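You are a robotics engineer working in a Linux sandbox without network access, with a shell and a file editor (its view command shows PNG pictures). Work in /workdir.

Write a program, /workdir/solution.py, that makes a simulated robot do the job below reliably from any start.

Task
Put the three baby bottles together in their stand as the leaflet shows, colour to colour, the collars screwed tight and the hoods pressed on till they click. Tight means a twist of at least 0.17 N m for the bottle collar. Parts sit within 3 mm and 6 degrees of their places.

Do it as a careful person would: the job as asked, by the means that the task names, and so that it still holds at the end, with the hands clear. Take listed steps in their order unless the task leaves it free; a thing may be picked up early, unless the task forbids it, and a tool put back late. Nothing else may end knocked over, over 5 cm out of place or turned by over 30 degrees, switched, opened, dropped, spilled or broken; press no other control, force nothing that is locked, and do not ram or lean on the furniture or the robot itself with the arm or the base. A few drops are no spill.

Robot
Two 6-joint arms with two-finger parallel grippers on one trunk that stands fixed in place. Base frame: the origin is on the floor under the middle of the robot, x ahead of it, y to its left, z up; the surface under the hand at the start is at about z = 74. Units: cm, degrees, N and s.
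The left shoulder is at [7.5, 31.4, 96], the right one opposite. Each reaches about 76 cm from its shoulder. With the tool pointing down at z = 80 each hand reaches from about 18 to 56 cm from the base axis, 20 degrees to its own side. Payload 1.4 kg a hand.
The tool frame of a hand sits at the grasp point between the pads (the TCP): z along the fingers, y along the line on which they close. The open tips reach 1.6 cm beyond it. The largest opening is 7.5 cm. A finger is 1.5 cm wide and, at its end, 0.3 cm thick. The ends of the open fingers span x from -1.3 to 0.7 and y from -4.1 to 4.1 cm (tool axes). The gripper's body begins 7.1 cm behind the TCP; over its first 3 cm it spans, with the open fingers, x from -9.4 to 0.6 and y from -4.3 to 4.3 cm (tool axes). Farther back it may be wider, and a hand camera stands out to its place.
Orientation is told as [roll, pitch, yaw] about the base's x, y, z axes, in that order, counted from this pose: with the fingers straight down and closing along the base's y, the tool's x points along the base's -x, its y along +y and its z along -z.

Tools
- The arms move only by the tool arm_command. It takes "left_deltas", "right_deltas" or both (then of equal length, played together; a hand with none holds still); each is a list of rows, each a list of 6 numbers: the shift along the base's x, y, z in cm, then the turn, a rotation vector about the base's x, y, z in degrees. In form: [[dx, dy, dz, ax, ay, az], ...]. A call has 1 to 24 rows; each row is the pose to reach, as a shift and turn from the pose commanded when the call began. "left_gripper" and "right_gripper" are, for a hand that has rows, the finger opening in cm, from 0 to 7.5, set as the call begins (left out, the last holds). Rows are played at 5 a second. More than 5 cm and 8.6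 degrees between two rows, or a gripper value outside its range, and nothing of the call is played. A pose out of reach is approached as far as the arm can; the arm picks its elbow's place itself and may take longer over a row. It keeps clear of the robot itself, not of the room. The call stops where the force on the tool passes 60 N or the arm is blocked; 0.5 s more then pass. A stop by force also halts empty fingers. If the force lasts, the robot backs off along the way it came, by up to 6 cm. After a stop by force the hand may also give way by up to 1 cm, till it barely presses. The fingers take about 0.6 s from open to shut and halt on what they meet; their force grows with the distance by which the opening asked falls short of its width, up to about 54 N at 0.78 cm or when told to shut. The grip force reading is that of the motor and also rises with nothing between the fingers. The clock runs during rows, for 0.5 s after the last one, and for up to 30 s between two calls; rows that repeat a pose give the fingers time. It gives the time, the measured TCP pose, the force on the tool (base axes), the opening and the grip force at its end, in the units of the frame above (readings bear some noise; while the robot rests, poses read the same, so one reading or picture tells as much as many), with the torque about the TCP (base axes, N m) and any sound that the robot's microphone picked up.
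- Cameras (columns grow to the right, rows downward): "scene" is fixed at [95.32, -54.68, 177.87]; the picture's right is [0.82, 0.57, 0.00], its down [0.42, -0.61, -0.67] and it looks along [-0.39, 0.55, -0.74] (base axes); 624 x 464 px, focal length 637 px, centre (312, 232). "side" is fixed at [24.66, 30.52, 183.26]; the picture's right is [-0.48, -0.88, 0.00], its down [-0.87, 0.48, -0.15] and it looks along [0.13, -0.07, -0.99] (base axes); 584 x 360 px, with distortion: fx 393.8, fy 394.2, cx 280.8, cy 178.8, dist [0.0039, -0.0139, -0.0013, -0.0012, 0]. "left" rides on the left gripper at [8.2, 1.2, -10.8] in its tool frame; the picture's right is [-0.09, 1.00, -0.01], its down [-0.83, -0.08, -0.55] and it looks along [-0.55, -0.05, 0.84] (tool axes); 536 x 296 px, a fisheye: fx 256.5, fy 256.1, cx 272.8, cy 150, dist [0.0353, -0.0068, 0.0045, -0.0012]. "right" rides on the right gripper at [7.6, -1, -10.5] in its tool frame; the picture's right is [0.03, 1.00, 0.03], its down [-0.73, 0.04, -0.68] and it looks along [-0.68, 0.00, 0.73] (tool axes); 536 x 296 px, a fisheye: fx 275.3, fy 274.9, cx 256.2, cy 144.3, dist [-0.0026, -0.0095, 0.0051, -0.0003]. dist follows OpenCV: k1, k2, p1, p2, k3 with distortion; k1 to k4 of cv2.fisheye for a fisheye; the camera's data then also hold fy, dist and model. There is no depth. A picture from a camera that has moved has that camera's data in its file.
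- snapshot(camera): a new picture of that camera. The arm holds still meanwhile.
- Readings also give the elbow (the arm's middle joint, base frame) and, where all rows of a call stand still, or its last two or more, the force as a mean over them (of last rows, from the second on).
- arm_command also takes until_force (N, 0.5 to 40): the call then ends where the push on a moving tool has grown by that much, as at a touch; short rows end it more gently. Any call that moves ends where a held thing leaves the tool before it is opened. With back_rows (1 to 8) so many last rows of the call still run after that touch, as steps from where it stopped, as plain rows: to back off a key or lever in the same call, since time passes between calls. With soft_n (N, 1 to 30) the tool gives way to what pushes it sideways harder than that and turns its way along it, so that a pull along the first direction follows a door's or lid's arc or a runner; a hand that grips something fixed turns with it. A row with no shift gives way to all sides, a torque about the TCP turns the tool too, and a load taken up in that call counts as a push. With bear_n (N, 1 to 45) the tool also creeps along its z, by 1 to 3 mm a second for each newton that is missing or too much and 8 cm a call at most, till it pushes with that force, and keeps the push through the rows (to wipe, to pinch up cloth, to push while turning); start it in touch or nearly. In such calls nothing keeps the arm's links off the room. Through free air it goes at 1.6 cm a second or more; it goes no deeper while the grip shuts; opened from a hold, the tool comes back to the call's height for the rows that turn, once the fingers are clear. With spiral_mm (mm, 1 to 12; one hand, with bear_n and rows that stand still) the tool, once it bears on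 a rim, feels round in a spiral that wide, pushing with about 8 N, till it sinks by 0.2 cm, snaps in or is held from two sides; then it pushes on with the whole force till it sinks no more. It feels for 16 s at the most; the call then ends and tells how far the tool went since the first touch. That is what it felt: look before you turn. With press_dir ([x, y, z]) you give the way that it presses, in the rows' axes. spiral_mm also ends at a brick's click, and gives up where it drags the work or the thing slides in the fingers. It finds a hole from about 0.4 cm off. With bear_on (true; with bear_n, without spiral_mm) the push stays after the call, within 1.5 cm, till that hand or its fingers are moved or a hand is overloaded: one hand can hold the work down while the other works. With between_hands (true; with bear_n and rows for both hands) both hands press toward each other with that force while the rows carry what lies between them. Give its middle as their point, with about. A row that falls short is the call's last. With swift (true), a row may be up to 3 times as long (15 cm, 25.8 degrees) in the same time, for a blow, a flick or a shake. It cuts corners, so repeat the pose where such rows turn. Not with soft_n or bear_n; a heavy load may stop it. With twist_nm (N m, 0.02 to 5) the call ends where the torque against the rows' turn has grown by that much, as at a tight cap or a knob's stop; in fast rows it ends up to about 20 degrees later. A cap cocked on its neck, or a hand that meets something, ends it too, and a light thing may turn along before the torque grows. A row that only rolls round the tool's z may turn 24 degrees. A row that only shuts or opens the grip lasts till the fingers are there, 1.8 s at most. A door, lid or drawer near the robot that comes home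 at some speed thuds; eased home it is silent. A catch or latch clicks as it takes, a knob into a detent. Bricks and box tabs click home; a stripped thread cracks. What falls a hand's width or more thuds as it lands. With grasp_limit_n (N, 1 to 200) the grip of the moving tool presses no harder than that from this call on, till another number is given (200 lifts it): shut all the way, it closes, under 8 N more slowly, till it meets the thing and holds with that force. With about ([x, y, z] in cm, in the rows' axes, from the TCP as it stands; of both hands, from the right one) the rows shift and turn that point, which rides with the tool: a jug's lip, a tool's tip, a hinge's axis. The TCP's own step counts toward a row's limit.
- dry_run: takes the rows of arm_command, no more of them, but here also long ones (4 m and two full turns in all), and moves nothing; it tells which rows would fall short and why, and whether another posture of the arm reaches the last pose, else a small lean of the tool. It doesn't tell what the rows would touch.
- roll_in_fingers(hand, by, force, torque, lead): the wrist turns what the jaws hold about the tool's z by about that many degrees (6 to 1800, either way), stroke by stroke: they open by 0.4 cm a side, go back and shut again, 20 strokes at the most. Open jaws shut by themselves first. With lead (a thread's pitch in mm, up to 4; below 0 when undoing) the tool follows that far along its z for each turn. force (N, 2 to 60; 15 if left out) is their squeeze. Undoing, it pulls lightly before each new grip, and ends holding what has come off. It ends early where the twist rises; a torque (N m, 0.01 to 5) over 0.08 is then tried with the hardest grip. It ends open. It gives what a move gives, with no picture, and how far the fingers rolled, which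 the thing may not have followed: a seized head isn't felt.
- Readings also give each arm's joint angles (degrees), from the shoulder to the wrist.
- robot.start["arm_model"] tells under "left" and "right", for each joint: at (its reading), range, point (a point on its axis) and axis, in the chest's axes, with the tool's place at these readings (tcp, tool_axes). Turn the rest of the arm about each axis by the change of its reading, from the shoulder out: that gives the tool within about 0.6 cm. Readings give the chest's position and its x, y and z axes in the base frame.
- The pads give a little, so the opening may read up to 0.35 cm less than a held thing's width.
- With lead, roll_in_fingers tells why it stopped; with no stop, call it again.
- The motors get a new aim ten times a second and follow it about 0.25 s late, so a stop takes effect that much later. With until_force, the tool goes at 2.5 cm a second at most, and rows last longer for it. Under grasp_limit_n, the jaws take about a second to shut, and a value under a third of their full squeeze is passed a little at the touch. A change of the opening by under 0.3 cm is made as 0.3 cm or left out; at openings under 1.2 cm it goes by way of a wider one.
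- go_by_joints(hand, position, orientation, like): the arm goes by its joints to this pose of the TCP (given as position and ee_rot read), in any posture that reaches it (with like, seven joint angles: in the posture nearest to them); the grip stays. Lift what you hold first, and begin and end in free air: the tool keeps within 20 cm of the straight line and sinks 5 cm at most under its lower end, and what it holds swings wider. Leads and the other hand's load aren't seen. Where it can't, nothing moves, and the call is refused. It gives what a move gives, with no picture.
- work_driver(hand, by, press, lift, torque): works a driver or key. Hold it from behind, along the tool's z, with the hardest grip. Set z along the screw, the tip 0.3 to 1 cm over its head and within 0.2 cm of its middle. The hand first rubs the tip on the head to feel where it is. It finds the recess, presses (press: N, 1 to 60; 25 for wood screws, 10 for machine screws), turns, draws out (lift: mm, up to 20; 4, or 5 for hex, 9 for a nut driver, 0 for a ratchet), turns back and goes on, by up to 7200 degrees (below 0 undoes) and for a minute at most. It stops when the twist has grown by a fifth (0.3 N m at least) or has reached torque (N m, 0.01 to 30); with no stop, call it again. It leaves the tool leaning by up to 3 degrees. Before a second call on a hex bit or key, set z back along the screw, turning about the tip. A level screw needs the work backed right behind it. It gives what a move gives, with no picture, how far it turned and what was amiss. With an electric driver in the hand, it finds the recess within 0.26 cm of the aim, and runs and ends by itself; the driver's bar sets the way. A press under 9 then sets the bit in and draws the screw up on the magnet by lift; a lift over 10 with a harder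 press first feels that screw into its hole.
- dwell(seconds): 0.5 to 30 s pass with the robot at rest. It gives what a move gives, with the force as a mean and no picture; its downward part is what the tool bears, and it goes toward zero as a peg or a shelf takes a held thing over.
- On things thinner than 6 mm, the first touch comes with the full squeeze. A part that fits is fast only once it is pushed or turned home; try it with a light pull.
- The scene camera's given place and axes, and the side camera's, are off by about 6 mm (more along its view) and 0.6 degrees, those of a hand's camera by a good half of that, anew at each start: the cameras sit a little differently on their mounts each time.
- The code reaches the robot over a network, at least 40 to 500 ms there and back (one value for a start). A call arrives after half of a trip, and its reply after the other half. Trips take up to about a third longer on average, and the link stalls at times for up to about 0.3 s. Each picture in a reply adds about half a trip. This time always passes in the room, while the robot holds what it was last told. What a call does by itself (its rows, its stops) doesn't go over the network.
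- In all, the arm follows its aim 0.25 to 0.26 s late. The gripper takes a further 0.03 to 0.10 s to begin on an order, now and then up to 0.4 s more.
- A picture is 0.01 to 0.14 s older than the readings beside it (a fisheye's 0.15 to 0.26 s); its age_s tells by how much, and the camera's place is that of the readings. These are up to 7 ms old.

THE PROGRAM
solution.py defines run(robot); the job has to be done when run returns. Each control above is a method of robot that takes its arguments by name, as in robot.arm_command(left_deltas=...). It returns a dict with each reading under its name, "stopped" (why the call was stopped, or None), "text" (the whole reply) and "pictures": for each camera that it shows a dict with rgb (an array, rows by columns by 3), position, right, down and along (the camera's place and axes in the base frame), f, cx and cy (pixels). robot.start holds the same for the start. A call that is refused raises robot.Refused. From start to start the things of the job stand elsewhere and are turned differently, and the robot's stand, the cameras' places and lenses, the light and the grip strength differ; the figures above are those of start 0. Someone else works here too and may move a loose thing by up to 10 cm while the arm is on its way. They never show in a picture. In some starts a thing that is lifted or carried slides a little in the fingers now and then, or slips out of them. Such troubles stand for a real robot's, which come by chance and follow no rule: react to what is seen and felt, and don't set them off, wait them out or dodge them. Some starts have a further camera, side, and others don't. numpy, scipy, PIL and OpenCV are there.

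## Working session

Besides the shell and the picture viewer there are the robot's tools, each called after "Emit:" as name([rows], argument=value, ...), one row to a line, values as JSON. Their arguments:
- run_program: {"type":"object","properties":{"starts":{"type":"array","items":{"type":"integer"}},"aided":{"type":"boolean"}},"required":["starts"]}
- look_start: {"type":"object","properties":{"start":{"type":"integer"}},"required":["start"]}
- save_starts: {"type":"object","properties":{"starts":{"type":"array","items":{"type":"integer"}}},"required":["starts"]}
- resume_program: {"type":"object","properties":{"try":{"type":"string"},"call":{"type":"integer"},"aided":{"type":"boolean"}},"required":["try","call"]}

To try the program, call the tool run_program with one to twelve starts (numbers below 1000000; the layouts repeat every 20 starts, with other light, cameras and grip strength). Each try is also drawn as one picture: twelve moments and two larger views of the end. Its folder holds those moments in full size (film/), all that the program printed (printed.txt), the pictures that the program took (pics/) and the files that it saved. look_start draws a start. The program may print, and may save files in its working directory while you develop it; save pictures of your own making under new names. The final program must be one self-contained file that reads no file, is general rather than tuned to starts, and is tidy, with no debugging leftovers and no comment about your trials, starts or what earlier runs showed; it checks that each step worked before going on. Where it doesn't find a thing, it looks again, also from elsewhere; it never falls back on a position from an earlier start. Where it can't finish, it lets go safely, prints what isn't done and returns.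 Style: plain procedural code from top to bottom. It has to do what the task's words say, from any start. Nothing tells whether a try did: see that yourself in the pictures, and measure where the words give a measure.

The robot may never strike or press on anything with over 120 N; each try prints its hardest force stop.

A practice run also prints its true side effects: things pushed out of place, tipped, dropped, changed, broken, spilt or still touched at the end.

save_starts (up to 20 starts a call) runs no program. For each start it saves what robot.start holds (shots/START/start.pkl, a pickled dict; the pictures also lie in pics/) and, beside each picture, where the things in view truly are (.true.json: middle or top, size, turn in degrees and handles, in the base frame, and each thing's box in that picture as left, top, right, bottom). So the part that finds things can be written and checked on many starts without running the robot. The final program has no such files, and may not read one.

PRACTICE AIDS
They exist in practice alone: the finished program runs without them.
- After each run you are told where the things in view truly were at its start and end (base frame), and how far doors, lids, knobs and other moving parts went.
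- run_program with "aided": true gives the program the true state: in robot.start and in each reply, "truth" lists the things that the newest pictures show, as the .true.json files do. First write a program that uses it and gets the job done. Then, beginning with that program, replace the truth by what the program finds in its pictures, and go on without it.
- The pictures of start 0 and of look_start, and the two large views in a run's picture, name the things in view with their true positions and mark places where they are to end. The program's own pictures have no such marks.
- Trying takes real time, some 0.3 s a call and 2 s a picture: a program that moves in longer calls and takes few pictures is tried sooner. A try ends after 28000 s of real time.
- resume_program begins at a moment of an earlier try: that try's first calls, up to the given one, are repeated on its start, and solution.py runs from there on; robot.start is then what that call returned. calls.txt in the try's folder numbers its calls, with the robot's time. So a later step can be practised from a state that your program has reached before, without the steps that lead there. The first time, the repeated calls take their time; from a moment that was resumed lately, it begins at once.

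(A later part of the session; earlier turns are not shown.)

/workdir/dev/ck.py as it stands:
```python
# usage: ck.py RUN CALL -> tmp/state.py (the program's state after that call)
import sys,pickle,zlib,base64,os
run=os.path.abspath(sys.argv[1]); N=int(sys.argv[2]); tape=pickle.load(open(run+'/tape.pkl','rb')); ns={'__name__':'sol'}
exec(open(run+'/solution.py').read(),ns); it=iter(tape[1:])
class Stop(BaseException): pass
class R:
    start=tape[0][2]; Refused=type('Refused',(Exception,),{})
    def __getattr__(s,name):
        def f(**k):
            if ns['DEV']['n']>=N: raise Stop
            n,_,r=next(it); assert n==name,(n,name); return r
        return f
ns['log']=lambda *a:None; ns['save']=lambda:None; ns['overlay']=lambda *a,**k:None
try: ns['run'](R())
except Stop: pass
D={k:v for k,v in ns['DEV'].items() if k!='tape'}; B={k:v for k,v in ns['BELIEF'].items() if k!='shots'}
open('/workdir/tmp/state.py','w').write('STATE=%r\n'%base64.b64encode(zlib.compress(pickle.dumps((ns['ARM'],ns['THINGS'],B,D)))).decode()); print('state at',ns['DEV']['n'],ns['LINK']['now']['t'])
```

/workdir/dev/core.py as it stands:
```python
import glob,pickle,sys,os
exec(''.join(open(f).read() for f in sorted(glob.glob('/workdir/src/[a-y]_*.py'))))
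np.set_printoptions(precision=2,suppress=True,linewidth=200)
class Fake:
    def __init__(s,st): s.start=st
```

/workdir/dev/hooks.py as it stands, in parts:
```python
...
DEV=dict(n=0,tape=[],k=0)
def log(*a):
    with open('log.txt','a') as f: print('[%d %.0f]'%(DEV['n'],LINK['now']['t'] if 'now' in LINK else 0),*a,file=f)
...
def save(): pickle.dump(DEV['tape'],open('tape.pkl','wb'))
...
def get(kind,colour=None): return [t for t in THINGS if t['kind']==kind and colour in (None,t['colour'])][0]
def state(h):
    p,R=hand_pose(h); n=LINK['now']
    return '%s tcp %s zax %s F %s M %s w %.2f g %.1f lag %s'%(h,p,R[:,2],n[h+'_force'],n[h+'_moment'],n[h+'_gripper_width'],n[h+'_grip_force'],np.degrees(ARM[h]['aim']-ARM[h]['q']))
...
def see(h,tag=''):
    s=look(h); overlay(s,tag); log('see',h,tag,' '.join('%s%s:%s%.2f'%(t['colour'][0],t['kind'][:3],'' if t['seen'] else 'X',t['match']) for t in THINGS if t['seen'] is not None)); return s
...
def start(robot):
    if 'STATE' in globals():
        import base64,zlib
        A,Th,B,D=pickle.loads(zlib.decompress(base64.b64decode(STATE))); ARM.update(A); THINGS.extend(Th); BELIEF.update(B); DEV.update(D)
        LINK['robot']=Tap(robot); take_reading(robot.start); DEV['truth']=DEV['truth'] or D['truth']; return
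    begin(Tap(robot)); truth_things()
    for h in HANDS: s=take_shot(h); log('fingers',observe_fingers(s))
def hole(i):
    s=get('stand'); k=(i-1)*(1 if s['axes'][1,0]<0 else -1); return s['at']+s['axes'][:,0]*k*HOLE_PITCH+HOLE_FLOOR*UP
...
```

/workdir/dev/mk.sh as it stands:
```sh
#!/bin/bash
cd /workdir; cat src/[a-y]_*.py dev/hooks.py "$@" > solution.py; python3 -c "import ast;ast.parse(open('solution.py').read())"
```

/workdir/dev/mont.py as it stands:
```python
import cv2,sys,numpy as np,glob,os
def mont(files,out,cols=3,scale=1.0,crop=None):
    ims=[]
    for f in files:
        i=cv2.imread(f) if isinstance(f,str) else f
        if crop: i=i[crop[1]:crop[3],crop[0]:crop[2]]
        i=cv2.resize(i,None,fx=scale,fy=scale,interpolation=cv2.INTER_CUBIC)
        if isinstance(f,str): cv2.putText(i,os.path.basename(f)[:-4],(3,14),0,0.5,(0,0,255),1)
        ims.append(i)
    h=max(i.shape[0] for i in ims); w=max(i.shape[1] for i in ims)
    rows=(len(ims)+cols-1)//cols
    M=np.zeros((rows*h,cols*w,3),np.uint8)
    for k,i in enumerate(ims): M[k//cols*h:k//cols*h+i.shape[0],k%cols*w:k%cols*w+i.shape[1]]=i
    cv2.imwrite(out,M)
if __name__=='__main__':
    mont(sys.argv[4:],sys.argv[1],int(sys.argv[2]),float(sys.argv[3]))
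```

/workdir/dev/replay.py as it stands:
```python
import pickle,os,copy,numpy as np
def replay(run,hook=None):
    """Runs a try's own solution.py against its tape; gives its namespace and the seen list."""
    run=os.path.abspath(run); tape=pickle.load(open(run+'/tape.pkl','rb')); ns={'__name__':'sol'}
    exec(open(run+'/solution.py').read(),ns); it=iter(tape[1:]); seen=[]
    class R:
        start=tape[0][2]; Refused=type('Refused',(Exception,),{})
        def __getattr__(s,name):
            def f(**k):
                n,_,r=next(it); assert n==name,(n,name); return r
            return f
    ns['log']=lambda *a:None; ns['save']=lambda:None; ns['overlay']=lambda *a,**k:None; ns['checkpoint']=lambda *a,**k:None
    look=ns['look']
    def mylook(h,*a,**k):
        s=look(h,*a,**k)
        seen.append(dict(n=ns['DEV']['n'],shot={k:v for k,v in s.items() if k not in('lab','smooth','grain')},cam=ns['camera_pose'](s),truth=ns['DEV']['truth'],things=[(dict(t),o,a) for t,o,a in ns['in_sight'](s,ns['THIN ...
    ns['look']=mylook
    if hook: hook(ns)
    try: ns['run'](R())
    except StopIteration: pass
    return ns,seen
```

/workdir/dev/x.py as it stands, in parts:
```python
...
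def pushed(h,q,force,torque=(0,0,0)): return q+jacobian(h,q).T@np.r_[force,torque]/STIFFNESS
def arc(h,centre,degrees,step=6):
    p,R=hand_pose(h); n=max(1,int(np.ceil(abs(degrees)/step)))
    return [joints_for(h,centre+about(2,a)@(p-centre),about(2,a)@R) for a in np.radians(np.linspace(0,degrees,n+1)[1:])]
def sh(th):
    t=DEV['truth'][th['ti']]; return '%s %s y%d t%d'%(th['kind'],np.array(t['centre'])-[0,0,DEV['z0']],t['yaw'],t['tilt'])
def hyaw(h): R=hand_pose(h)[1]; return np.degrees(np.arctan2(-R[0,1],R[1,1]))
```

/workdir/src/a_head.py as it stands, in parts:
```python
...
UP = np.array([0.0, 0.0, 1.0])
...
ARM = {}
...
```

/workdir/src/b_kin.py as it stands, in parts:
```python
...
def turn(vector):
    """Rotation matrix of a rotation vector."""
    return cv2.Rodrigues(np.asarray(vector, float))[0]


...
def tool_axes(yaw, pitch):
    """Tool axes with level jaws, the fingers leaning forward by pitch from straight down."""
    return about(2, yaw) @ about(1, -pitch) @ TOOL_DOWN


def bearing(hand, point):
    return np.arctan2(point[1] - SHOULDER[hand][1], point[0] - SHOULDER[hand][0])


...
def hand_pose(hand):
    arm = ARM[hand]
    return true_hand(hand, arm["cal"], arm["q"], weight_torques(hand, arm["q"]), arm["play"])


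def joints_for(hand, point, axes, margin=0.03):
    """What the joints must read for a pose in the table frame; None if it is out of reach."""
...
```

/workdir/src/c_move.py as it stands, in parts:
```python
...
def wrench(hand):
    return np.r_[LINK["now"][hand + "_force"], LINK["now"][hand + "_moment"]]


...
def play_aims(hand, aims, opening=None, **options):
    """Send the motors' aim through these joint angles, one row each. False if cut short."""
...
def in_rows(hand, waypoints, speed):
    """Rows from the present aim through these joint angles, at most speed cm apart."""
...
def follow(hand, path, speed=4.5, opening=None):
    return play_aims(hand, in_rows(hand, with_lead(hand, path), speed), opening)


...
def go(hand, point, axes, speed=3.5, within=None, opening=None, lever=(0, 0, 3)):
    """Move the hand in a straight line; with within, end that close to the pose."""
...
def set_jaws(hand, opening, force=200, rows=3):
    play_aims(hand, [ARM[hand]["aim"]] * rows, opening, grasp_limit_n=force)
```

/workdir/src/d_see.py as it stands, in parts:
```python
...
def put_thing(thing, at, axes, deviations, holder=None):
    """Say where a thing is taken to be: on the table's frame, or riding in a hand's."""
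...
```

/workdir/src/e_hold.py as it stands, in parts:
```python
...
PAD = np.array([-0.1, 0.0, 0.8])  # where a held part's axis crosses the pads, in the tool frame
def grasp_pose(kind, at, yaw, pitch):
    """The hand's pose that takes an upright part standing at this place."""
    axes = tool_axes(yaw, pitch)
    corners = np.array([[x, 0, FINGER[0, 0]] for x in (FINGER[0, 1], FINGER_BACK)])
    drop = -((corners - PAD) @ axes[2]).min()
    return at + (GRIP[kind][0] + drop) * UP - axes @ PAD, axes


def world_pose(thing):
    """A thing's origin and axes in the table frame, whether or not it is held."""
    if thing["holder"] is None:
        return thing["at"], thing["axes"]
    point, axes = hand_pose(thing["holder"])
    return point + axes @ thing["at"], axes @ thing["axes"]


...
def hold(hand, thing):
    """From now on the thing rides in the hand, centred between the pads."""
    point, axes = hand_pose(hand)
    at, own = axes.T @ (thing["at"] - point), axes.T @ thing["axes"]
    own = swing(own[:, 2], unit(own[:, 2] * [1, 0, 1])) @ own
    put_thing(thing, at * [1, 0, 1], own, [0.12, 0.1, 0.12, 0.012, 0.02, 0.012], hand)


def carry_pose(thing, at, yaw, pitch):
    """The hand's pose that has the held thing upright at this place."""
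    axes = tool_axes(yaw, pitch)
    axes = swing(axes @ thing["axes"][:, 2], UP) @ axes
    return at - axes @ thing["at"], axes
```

View /workdir/start0/pics/000_scene.png

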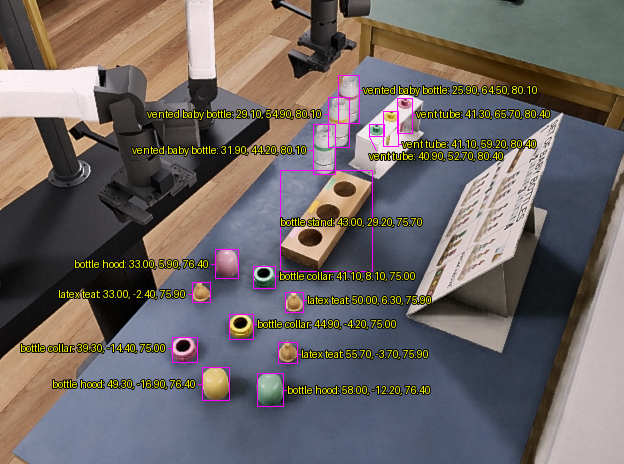

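```bash
cd /workdir && ls tmp | head -80; cat dev/unwrap.py; ls runs/003_start0 runs/003_start0/pics | head -50; ls runs/014_start0; cat runs/014_start0/printed.txt | head
```

```text
ba0.pkl
fr.py
k.py
lay.py
leaf.png
m.jpg
m.png
m2.jpg
m2.png
rect_left.jpg
rect_right.jpg
scenes0.png
scenes1.png
scenes2.png
scenes3.png
seen8.pkl
sides0.png
sides1.png
sides2.png
state.py
t.py
exec(open('/workdir/dev/core.py').read())
from replay import replay
from mont import mont
ns,seen=replay('runs/008_start0'); pickle.dump(seen,open('tmp/seen8.pkl','wb'))
S={s['n']:s for s in seen}
def get(n,kind,col): return [(o,a) for t,o,a in S[n]['things'] if t['kind']==kind and t['colour']==col][0]
def side(n,kind,col,zr,xr,sc=60,surf=None):
    o,a=get(n,kind,col); eye=-a.T@o; f=unit(eye*[1,1,0]); r=np.cross(UP,f)
    zs=np.arange(zr[1],zr[0],-1/sc); xs=np.arange(-xr,xr,1/sc)
    P=xs[None,:,None]*r+zs[:,None,None]*UP
    if surf: 
        R=np.interp(zs,PROFILE[kind][1:-1,1],PROFILE[kind][1:-1,0]); P=P+np.sqrt(np.maximum(R[:,None]**2-xs[None]**2,0))[...,None]*f
    im=sample(S[n]['shot']['rgb'],project(S[n]['shot'],P@a.T+o))[...,::-1].copy()
    for z in range(int(zr[0]),int(zr[1])+1):
        y=int((zr[1]-z)*sc); cv2.line(im,(0,y),(18,y),(0,0,255)); cv2.line(im,(im.shape[1]//2-6,y),(im.shape[1]//2+6,y),(0,0,255)); cv2.putText(im,str(z),(20,y+4),0,.4,(0,0,255))
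    for x in range(-int(xr),int(xr)+1): cv2.line(im,(int((x+xr)*sc),0),(int((x+xr)*sc),12),(0,0,255))
    return im
mont([side(19,'bottle','green',(-.5,13),3,surf=1),side(19,'bottle','yellow',(-.5,13),3,surf=1),side(19,'bottle','pink',(-.5,13),3,surf=1),side(70,'vent','green',(-10,3.5),3),side(75,'vent','green',(-10,3.5),3)],'tmp/m.jpg',5)
for n,c in((19,'green'),(19,'yellow'),(13,'green')):
    o,a=get(n,'bottle',c); eye=-a.T@o; f=unit(eye*[1,1,0]); zs=np.arange(0,9,.02); P=np.array([[(about(2,t)@f)*2.55+z*UP for t in np.linspace(-.5,.5,21)] for z in zs])
    lab=np.median(sample(cv2.cvtColor(S[n]['shot']['rgb'].astype(np.float32)/255,cv2.COLOR_RGB2Lab),project(S[n]['shot'],P@a.T+o)),1); ch=np.linalg.norm(lab[:,1:]-np.median(lab[:,1:],0),axis=1)
    for lo,hi in((0,4),(4,9)):
        m=(zs>lo)&(zs<hi); on=zs[m][ch[m]>ch[m].max()/2]; print(n,c,on.min(),on.max())
runs/003_start0:
calls.txt
film
film.png
log.pkl
pics
printed.txt
solution.py

runs/003_start0/pics:
000_left.json
000_left.png
000_right.json
000_right.png
000_scene.json
000_scene.png
000_side.json
000_side.png
002_left.json
002_left.png
004_left.json
004_left.png
006_left.json
006_left.png
009_left.json
009_left.png
012_left.json
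012_left.png
015_left.json
015_left.png
017_left.json
017_left.png
020_left.json
020_left.png
023_left.json
023_left.png
026_right.json
026_right.png
028_right.json
028_right.png
031_right.json
031_right.png
034_right.json
034_right.png
036_right.json
036_right.png
040_right.json
040_right.png
calls.txt
film
film.png
log.txt
ov
pics
printed.txt
solution.py
tape.pkl
```

View /workdir/tmp/leaf.png

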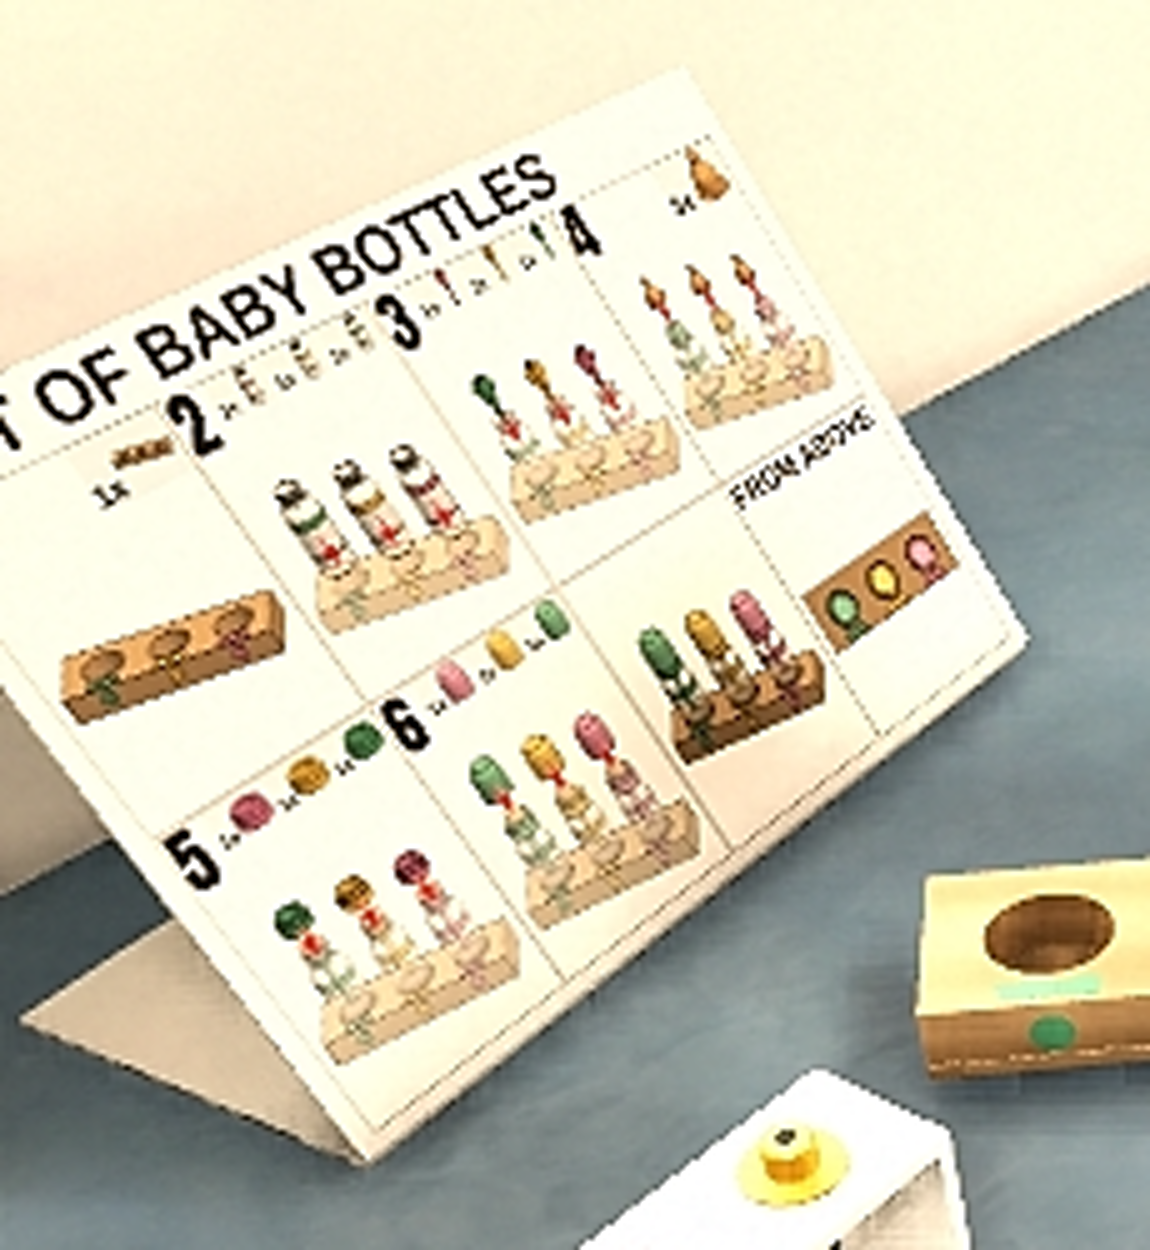

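```bash
cd /workdir && grep -v " see \| est " runs/012_start0/log.txt | cut -c1-240 | tail -28; echo; grep -v " see " runs/013_start0/log.txt | cut -c1-240
```

```text
[229 212] turn F8 yaw -0.8 collar [42.1 37.8 12.8] y-33 t0 bottle [42.  37.8  6.9] y-126 t0  F [-1.0, -0.3, 7.4] M [0.1, -0.1, 0.08] w 4.46 g 52.9 lag [-0.25  1.82  1.12 -1.44  0.15 -0.81]
[230 214] turn F8 yaw -24.7 collar [42.1 37.8 12.8] y-57 t0 bottle [42.1 37.8  6.9] y-126 t0  F [4.4, -0.2, 8.8] M [0.04, -0.05, 0.05] w 4.46 g 53.0 lag [-0.09  1.72  1.53 -1.61 -0.29 -0.85]
[231 215] turn F8 yaw -48.9 collar [42.2 37.9 12.8] y-81 t1 bottle [42.1 37.8  6.9] y-126 t1  F [4.4, -0.1, 10.3] M [0.02, -0.01, 0.07] w 4.46 g 53.2 lag [-0.1   1.45  2.12 -1.7  -0.65 -0.62]
[232 217] turn F8 yaw -72.6 collar [42.2 37.9 12.8] y-105 t1 bottle [42.1 37.8  6.9] y-127 t1  F [2.0, 0.0, 9.0] M [0.01, -0.15, 0.06] w 4.46 g 53.2 lag [-0.05  1.55  2.01 -1.03 -0.87 -1.08]
[246 234] turn F8 yaw 26.1 collar [42.  37.8 12.7] y-129 t0 bottle [42.  37.8  6.9] y-128 t0  F [-6.8, -2.7, 5.2] M [0.1, 0.01, 0.07] w 4.46 g 53.9 lag [-0.3   2.16  0.57 -1.45  0.86 -0.55]
[247 236] turn F8 yaw 2.1 collar [41.9 37.9 12.7] y-153 t1 bottle [42.  37.8  6.9] y-129 t1  F [-2.0, -0.3, 6.1] M [0.05, -0.04, 0.09] w 4.46 g 53.7 lag [-0.14  2.01  1.16 -2.08  0.43 -0.83]
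[248 237] turn F8 yaw -21.9 collar [42.  37.9 12.7] y-177 t1 bottle [42.  37.8  6.9] y-129 t1  F [4.7, 0.1, 9.5] M [0.06, -0.02, 0.03] w 4.46 g 53.9 lag [-0.15  1.53  1.79 -2.18 -0.16 -0.7 ]
[249 239] turn F8 yaw -45.8 collar [42.1 37.9 12.7] y159 t1 bottle [42.  37.9  6.9] y-130 t1  F [-1.5, -1.9, 7.8] M [0.12, -0.15, 0.08] w 4.46 g 54.0 lag [-0.08  1.56  1.88 -1.84 -0.82 -0.87]
[260 253] turn F8 yaw 26.3 collar [42.  37.8 12.7] y135 t0 bottle [42.  37.7  6.9] y-132 t0  F [-2.9, 0.1, 7.0] M [0.07, 0.05, 0.07] w 4.39 g 54.2 lag [-0.2   2.13  0.63 -1.58  0.93 -0.63]
[261 255] turn F8 yaw 2.3 collar [41.8 37.8 12.7] y111 t0 bottle [41.8 37.8  6.9] y-154 t0  F [-3.6, -1.4, 6.7] M [0.11, -0.06, 0.05] w 4.39 g 54.0 lag [-0.07  2.04  1.03 -2.11  0.21 -0.8 ]
[262 256] turn F8 yaw -21.5 collar [41.8 37.8 12.7] y87 t1 bottle [41.8 37.8  6.9] y-178 t1  F [3.9, -0.8, 9.0] M [0.13, -0.05, 0.05] w 4.39 g 54.1 lag [-0.16  1.77  1.51 -2.03 -0.13 -0.99]
[263 258] turn F8 yaw -45.0 collar [41.9 37.9 12.7] y64 t1 bottle [41.9 37.8  6.9] y159 t1  F [1.5, -1.1, 8.1] M [0.11, -0.09, 0.1] w 4.39 g 53.9 lag [ 0.03  1.37  2.12 -1.94 -0.98 -1.39]
[273 271] turn F15 yaw 26.7 collar [41.8 37.7 12.7] y40 t0 bottle [41.8 37.6  6.9] y141 t0  F [-5.3, -1.0, 12.2] M [0.13, 0.01, 0.08] w 4.37 g 54.0 lag [-0.17  3.86  1.43 -3.19  1.64 -1.13]
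[274 272] turn F15 yaw 3.4 collar [41.8 37.7 12.7] y17 t1 bottle [41.8 37.6  6.9] y118 t1  F [2.5, 0.2, 15.9] M [0.12, -0.01, 0.09] w 4.37 g 54.6 lag [-0.21  3.68  2.21 -3.84  0.52 -1.42]
[275 274] turn F15 yaw -20.5 collar [41.9 37.8 12.7] y-7 t1 bottle [41.8 37.7  6.9] y94 t1  F [1.2, -0.8, 14.5] M [0.12, 0.03, 0.08] w 4.37 g 53.6 lag [-0.18  3.43  2.65 -3.69 -0.89 -0.96]
[276 276] turn F15 yaw -44.0 collar [41.9 37.9 12.7] y-30 t1 bottle [41.9 37.8  6.9] y72 t1  F [3.0, 0.2, 15.7] M [0.14, -0.08, 0.09] w 4.37 g 54.3 lag [-0.1   3.49  2.63 -2.77 -2.02 -1.33]

[286 289] press [0, 0, -25] yaw 44.9 rel 258.0 collar [42.  37.7 12.6] y-30 t0 .9] y72 t0  [43.  29.2  1.7] y-83 t0  F [0.6, -0.1, 22.0] M [-0.02, 0.05, -0.02] w 4.36 g 54.0 lag [ 0.1   5.79  3.82 -2.45  2.74 -0.23]
[287 291]    turn yaw 22.4 rel 257.0 collar [41.8 37.6 12.6] y-53 t0 .9] y50 t0  [43.  29.2  1.7] y-83 t0  F [-1.6, -0.4, 23.2] M [0.02, 0.05, 0.11] w 4.36 g 53.6 lag [-0.09  6.22  3.18 -2.9   1.36 -1.5 ]
[288 293]    turn yaw -1.6 rel 257.0 collar [41.9 37.7 12.6] y-77 t0 .9] y26 t0  [43.  29.2  1.7] y-83 t0  F [-1.6, -0.1, 21.7] M [0.08, -0.07, 0.08] w 4.36 g 53.7 lag [-0.17  5.87  3.7  -3.25 -0.05 -1.39]
[289 295]    turn yaw -25.8 rel 257.0 collar [42.  37.8 12.6] y-101 t0 6.9] y2 t0  [43.  29.2  1.7] y-83 t0  F [1.9, -0.8, 23.4] M [0.05, -0.04, 0.06] w 4.36 g 54.1 lag [-0.17  5.71  3.67 -2.45 -1.38 -1.22]
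[291 298]    open yaw -26.0 rel 257.0 collar [42.  37.8 12.7] y-101 t0 6.9] y2 t0  [43.  29.2  1.7] y-83 t0  F [0.6, 0.7, 0.8] M [0.0, 0.02, 0.0] w 5.96 g 0.1 lag [-0.04 -0.03  0.07 -0.04  0.    0.04]
[298 308] press [0, 0, -35] yaw 44.9 rel 257.0 collar [42.1 37.7 12.6] y-101 t0 6.9] y2 t0  [43.  29.2  1.7] y-83 t0  F [1.9, 1.5, 30.5] M [-0.06, -0.11, 0.04] w 4.46 g 54.4 lag [ 0.03  7.83  4.63 -3.46  3.98 -0.15]
[299 310]    turn yaw 22.3 rel 235.0 collar [42.1 37.8 12.6] y-124 t0 6.9] y1 t0  [43.  29.2  1.7] y-83 t0  F [-2.3, -1.6, 29.9] M [0.01, -0.13, 0.07] w 4.46 g 53.9 lag [-0.15  8.07  4.17 -3.85  2.1  -1.32]
[300 312]    turn yaw -1.3 rel 236.0 collar [42.1 37.8 12.6] y-147 t0 9] y-23 t0  [43.  29.2  1.7] y-83 t0  F [0.5, -0.6, 30.3] M [0.09, -0.2, 0.15] w 4.46 g 53.6 lag [-0.26  7.73  4.67 -4.23  0.18 -1.65]
[301 314]    turn yaw -25.2 rel 235.0 collar [42.1 37.8 12.6] y-171 t0 9] y-46 t0  [43.  29.2  1.7] y-83 t0  F [1.7, -0.4, 29.6] M [0.06, -0.13, 0.09] w 4.46 g 53.8 lag [-0.26  7.64  4.86 -3.65 -1.72 -1.73]
[303 318]    open yaw -25.4 rel 236.0 collar [42.1 37.8 12.7] y-171 t0 9] y-47 t0  [43.  29.2  1.7] y-83 t0  F [-0.2, 0.0, 0.2] M [-0.02, -0.06, -0.02] w 5.98 g 0.3 lag [-0.01  0.02  0.05 -0.06  0.    0.01]
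[315 332] press [0, 0, -45] yaw 44.8 rel 235.0 collar [42.  37.8 12.6] y-172 t0 9] y-47 t0  [43.  29.2  1.7] y-83 t0  F [3.2, 0.3, 39.9] M [0.1, -0.05, 0.02] w 4.46 g 53.2 lag [ 0.07 10.16  6.11 -5.3   5.04 -0.21]
[316 334]    turn yaw 22.6 rel 235.0 collar [41.8 37.8 12.6] y166 t0 9] y-69 t0  [43.  29.2  1.7] y-83 t0  F [-1.0, -1.8, 39.6] M [0.16, -0.18, 0.12] w 4.46 g 54.0 lag [-0.09 10.24  5.82 -6.31  2.26 -1.78]
[317 336]    turn yaw -1.0 rel 236.0 collar [41.9 37.8 12.6] y143 t0 9] y-93 t0  [43.  29.2  1.7] y-83 t0  F [-0.3, -1.6, 38.9] M [0.22, -0.36, 0.14] w 4.46 g 54.0 lag [-0.16 10.03  6.13 -6.28 -0.44 -2.06]
[318 338]    turn yaw -25.0 rel 236.0 collar [41.9 37.8 12.6] y119 t0 ] y-117 t0  [43.  29.2  1.7] y-83 t0  F [1.8, -1.0, 39.6] M [0.26, -0.44, 0.09] w 4.46 g 53.8 lag [-0.12  9.85  6.57 -5.37 -3.   -2.07]
[320 342]    open yaw -25.3 rel 236.0 collar [41.9 37.6 12.7] y118 t0 ] y-118 t0  [43.  29.2  1.7] y-83 t0  F [-1.4, -0.6, -0.8] M [0.04, -0.04, -0.01] w 5.96 g 0.1 lag [ 0.01  0.07 -0.01  0.04 -0.16  0.08]
[327 351] press [0, -3, -15] yaw 45.0 rel 235.0 collar [42.  37.5 12.6] y118 t0 ] y-117 t0  [43.  29.2  1.7] y-83 t0  F [0.7, 2.8, 12.9] M [0.13, -0.1, 0.05] w 4.37 g 53.5 lag [-0.6   3.49  2.06 -0.3  -0.98  0.31]
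[328 353]    turn yaw 22.3 rel 236.0 collar [42.  37.5 12.6] y96 t0 ] y-140 t0  [43.  29.2  1.7] y-83 t0  F [-2.7, 1.3, 12.6] M [0.17, -0.06, 0.07] w 4.37 g 53.5 lag [-0.66  3.67  1.76 -0.53 -1.78 -0.62]
[329 355]    turn yaw -1.7 rel 236.0 collar [42.1 37.5 12.6] y72 t0 ] y-164 t0  [43.  29.2  1.7] y-83 t0  F [-1.0, 1.0, 12.0] M [0.22, -0.05, 0.07] w 4.37 g 54.5 lag [-0.78  3.53  1.95 -0.61 -2.54 -0.42]
[330 357]    turn yaw -25.7 rel 236.0 collar [42.1 37.5 12.6] y48 t0 9] y172 t0  [43.  29.2  1.7] y-83 t0  F [1.7, 3.1, 14.1] M [0.15, -0.07, 0.08] w 4.37 g 53.6 lag [-0.69  3.18  2.47 -0.75 -3.6  -0.62]
[332 359]    open yaw -25.7 rel 236.0 collar [42.1 37.5 12.7] y48 t0 9] y172 t0  [43.  29.2  1.7] y-83 t0  F [1.4, 0.2, 0.1] M [0.01, 0.01, 0.01] w 5.98 g 0.0 lag [-0.06  0.09 -0.03  0.08 -0.02  0.05]
[344 373] press [0, -6, -15] yaw 45.3 rel 236.0 collar [42.1 37.5 12.6] y48 t0 9] y172 t0  [43.  29.2  1.7] y-83 t0  F [-2.2, 2.9, 14.1] M [0.4, -0.06, -0.01] w 4.46 g 53.8 lag [-1.18  3.68  2.38  0.39 -3.32  0.82]
[345 374]    turn yaw 22.3 rel 236.0 collar [42.1 37.5 12.6] y25 t0 9] y149 t0  [43.  29.2  1.7] y-83 t0  F [-3.6, 2.1, 11.7] M [0.3, -0.08, 0.06] w 4.46 g 53.9 lag [-1.18  3.81  2.05  0.15 -4.54  0.04]
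[346 376]    turn yaw -1.1 rel 235.0 collar [42.1 37.5 12.6] y1 t0 9] y126 t0  [43.  29.2  1.7] y-83 t0  F [1.0, 2.8, 13.7] M [0.32, 0.0, 0.06] w 4.46 g 53.9 lag [-1.31  3.61  2.31 -0.23 -5.53 -0.28]
[347 378]    turn yaw -25.5 rel 235.0 collar [42.1 37.5 12.6] y-23 t0 9] y102 t0  [43.  29.2  1.7] y-83 t0  F [1.6, 4.2, 13.4] M [0.34, -0.06, 0.07] w 4.46 g 53.8 lag [-1.27  3.36  2.68 -0.42 -6.44 -0.1 ]
[349 381]    open yaw -25.6 rel 236.0 collar [42.1 37.6 12.7] y-23 t0 9] y101 t0  [43.  29.2  1.7] y-83 t0  F [0.6, 0.6, 0.1] M [0.0, -0.01, -0.01] w 5.98 g 0.0 lag [-0.04 -0.07  0.11 -0.13 -0.05  0.04]
[357 392] press [0, -9, -15] yaw 44.9 rel 235.0 collar [42.1 37.5 12.7] y-24 t0 9] y101 t0  [43.  29.2  1.7] y-83 t0  F [-1.6, 5.8, 13.1] M [0.43, 0.02, 0.06] w 4.43 g 53.7 lag [-1.85  3.56  2.87  1.15 -5.99  1.43]
[358 394]    turn yaw 22.7 rel 235.0 collar [42.  37.4 12.7] y-46 t1 .9] y79 t1  [43.  29.2  1.7] y-83 t0  F [-2.4, 5.2, 12.0] M [0.51, 0.06, 0.13] w 4.43 g 54.0 lag [-1.82  4.12  2.    1.31 -7.4   0.12]
[359 395]    turn yaw -1.5 rel 235.0 collar [42.1 37.5 12.7] y-70 t0 .9] y55 t0  [43.  29.2  1.7] y-83 t0  F [-0.5, 5.8, 12.7] M [0.49, -0.07, 0.15] w 4.43 g 54.1 lag [-1.86  3.66  2.58  0.64 -8.31  0.56]
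[360 397]    turn yaw -25.5 rel 235.0 collar [42.1 37.5 12.7] y-94 t0 .9] y31 t0  [43.  29.2  1.7] y-83 t0  F [1.1, 6.2, 14.4] M [0.49, -0.15, 0.13] w 4.43 g 53.6 lag [-1.87  3.46  2.83  0.49 -9.19  0.33]
[362 400]    open yaw -25.5 rel 236.0 collar [42.1 37.6 12.7] y-94 t0 .9] y30 t0  [43.  29.2  1.7] y-83 t0  F [0.5, -0.3, 0.6] M [0.01, 0.0, -0.04] w 6.03 g 0.0 lag [ 0.03 -0.03  0.06 -0.06 -0.14 -0.03]
[363 400] DONE
```

```bash
cd /workdir && cat > dev/e9.py <<'EOF'
def run(robot):
  try:
    start(robot); h='left'
    b=get('bottle','green'); v=get('vent','green'); t=get('teat','yellow'); c=get('collar','green'); s=get('stand')
    def rep(tag):
        T=DEV['truth']; log(tag,'yaw %.1f'%hyaw(h),'rel',(T[c['ti']]['yaw']-T[b['ti']]['yaw'])%360,sh(c)[7:],sh(b)[7:],sh(s)[5:],state(h)[37:].split(']',1)[1])
    for f in (3,5,7):
        F=[0,-f,-6]; M=[.1*f,0,0]
        yaw=np.radians(30)
        follow(h,arc(h,np.r_[c['at'][:2],0],30-hyaw(h))); see(h,'back'); p,R=grasp_pose('collar',c['at'],yaw,0.08); go(h,p,R,within=.1)
        set_jaws(h,0,200,rows=6); hold(h,c)
        for k in range(4): play_aims(h,in_rows(h,[pushed(h,ARM[h]['q'],F,M)],.7)); rep('press %s %s'%(F,M))
        for k in range(5):
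            p,R=hand_pose(h); ctr,A=world_pose(c)
            path=[joints_for(h,ctr+turn(A[:,2]*a)@(p-ctr),turn(A[:,2]*a)@R) for a in np.radians([-3,-6,-9,-12])]
            part=[pushed(h,q,F,np.array(M)+[0,0,-.1]) for q in path]
            play_aims(h,in_rows(h,part+part[-1:]*2,2)); rep('   turn')
        play_aims(h,in_rows(h,[ARM[h]['q']],1)); play_aims(h,[ARM[h]['q']]*4,6.0); rep('   open')
        put_thing(c,np.r_[hole(0)[:2],11.6],np.eye(3),[.25,.25,.15,.02,.02,0]); put_thing(b,hole(0),np.eye(3),[.06,.06,.03,.02,.02,0]); see(h,'open')
    log('DONE')
  finally: save()
EOF
python3 dev/ck.py runs/014_start0 435 && bash dev/mk.sh tmp/state.py dev/x.py dev/e9.py
```

```text
state at 435 496.6
```

Emit:
resume_program(try="014_start0", call=435, aided=true)

```text
start 0: the program ran to its end; ended at 571 s after 61 calls; force stops 0; side effects: green collar is still touched; picture: runs/015_start0/film.png
truly, at the start (base frame, cm): bottle stand middle [43.0, 29.2, 75.7], turned -83.0 degrees; vented baby bottle middle [31.9, 44.2, 80.1], turned -93.0 degrees; vent tube middle [40.9, 52.7, 80.4], turned 99.0 degrees; latex teat middle [55.7, -3.7, 75.9], turned -58.0 degrees; vented baby bottle middle [29.1, 54.9, 80.1], turned -68.0 degrees; vent tube middle [41.1, 59.2, 80.4], turned 161.0 degrees; latex teat middle [33.0, -2.4, 75.9], turned -85.0 degrees; vented baby bottle middle [25.9, 64.5, 80.1], turned -68.0 degrees; vent tube middle [41.3, 65.7, 80.4], turned -18.0 degrees; latex teat middle [50.0, 6.3, 75.9], turned -71.0 degrees; bottle collar middle [41.1, 8.1, 75.0], turned -64.0 degrees; bottle hood middle [58.0, -12.2, 76.4], turned -104.0 degrees; bottle collar middle [44.9, -4.2, 75.0], turned -93.0 degrees; bottle hood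 middle [49.3, -16.9, 76.4], turned -123.0 degrees; bottle collar middle [39.3, -14.4, 75.0], turned -68.0 degrees; bottle hood middle [33.0, 5.9, 76.4], turned -90.0 degrees
truly, at the end (base frame, cm): bottle stand middle [43.0, 29.2, 75.7], turned -83.0 degrees; vented baby bottle middle [42.1, 37.3, 81.1], turned -17.0 degrees; vent tube middle [42.1, 37.1, 83.6], turned 169.0 degrees; latex teat middle [55.7, -3.7, 75.9], turned -58.0 degrees; vented baby bottle middle [29.1, 54.9, 80.1], turned -68.0 degrees; vent tube middle [41.1, 59.2, 80.4], turned 161.0 degrees; latex teat middle [42.1, 36.6, 89.2], turned 67.0 degrees; vented baby bottle middle [25.9, 64.5, 80.1], turned -68.0 degrees; vent tube middle [41.3, 65.7, 80.4], turned -18.0 degrees; latex teat middle [50.0, 6.3, 75.9], turned -71.0 degrees; bottle collar middle [42.1, 36.8, 86.8], turned -141.0 degrees; bottle hood middle [58.0, -12.2, 76.4], turned -104.0 degrees; bottle collar middle [44.9, -4.2, 75.0], turned -93.0 degrees; bottle hood middle [49.3, -16.9, 76.4], turned -123.0 degrees; bottle collar middle [39.3, -14.4, 75.0], turned -68.0 degrees; bottle hood middle [33.0, 5.9, 76.4], turned -90.0 degrees
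```

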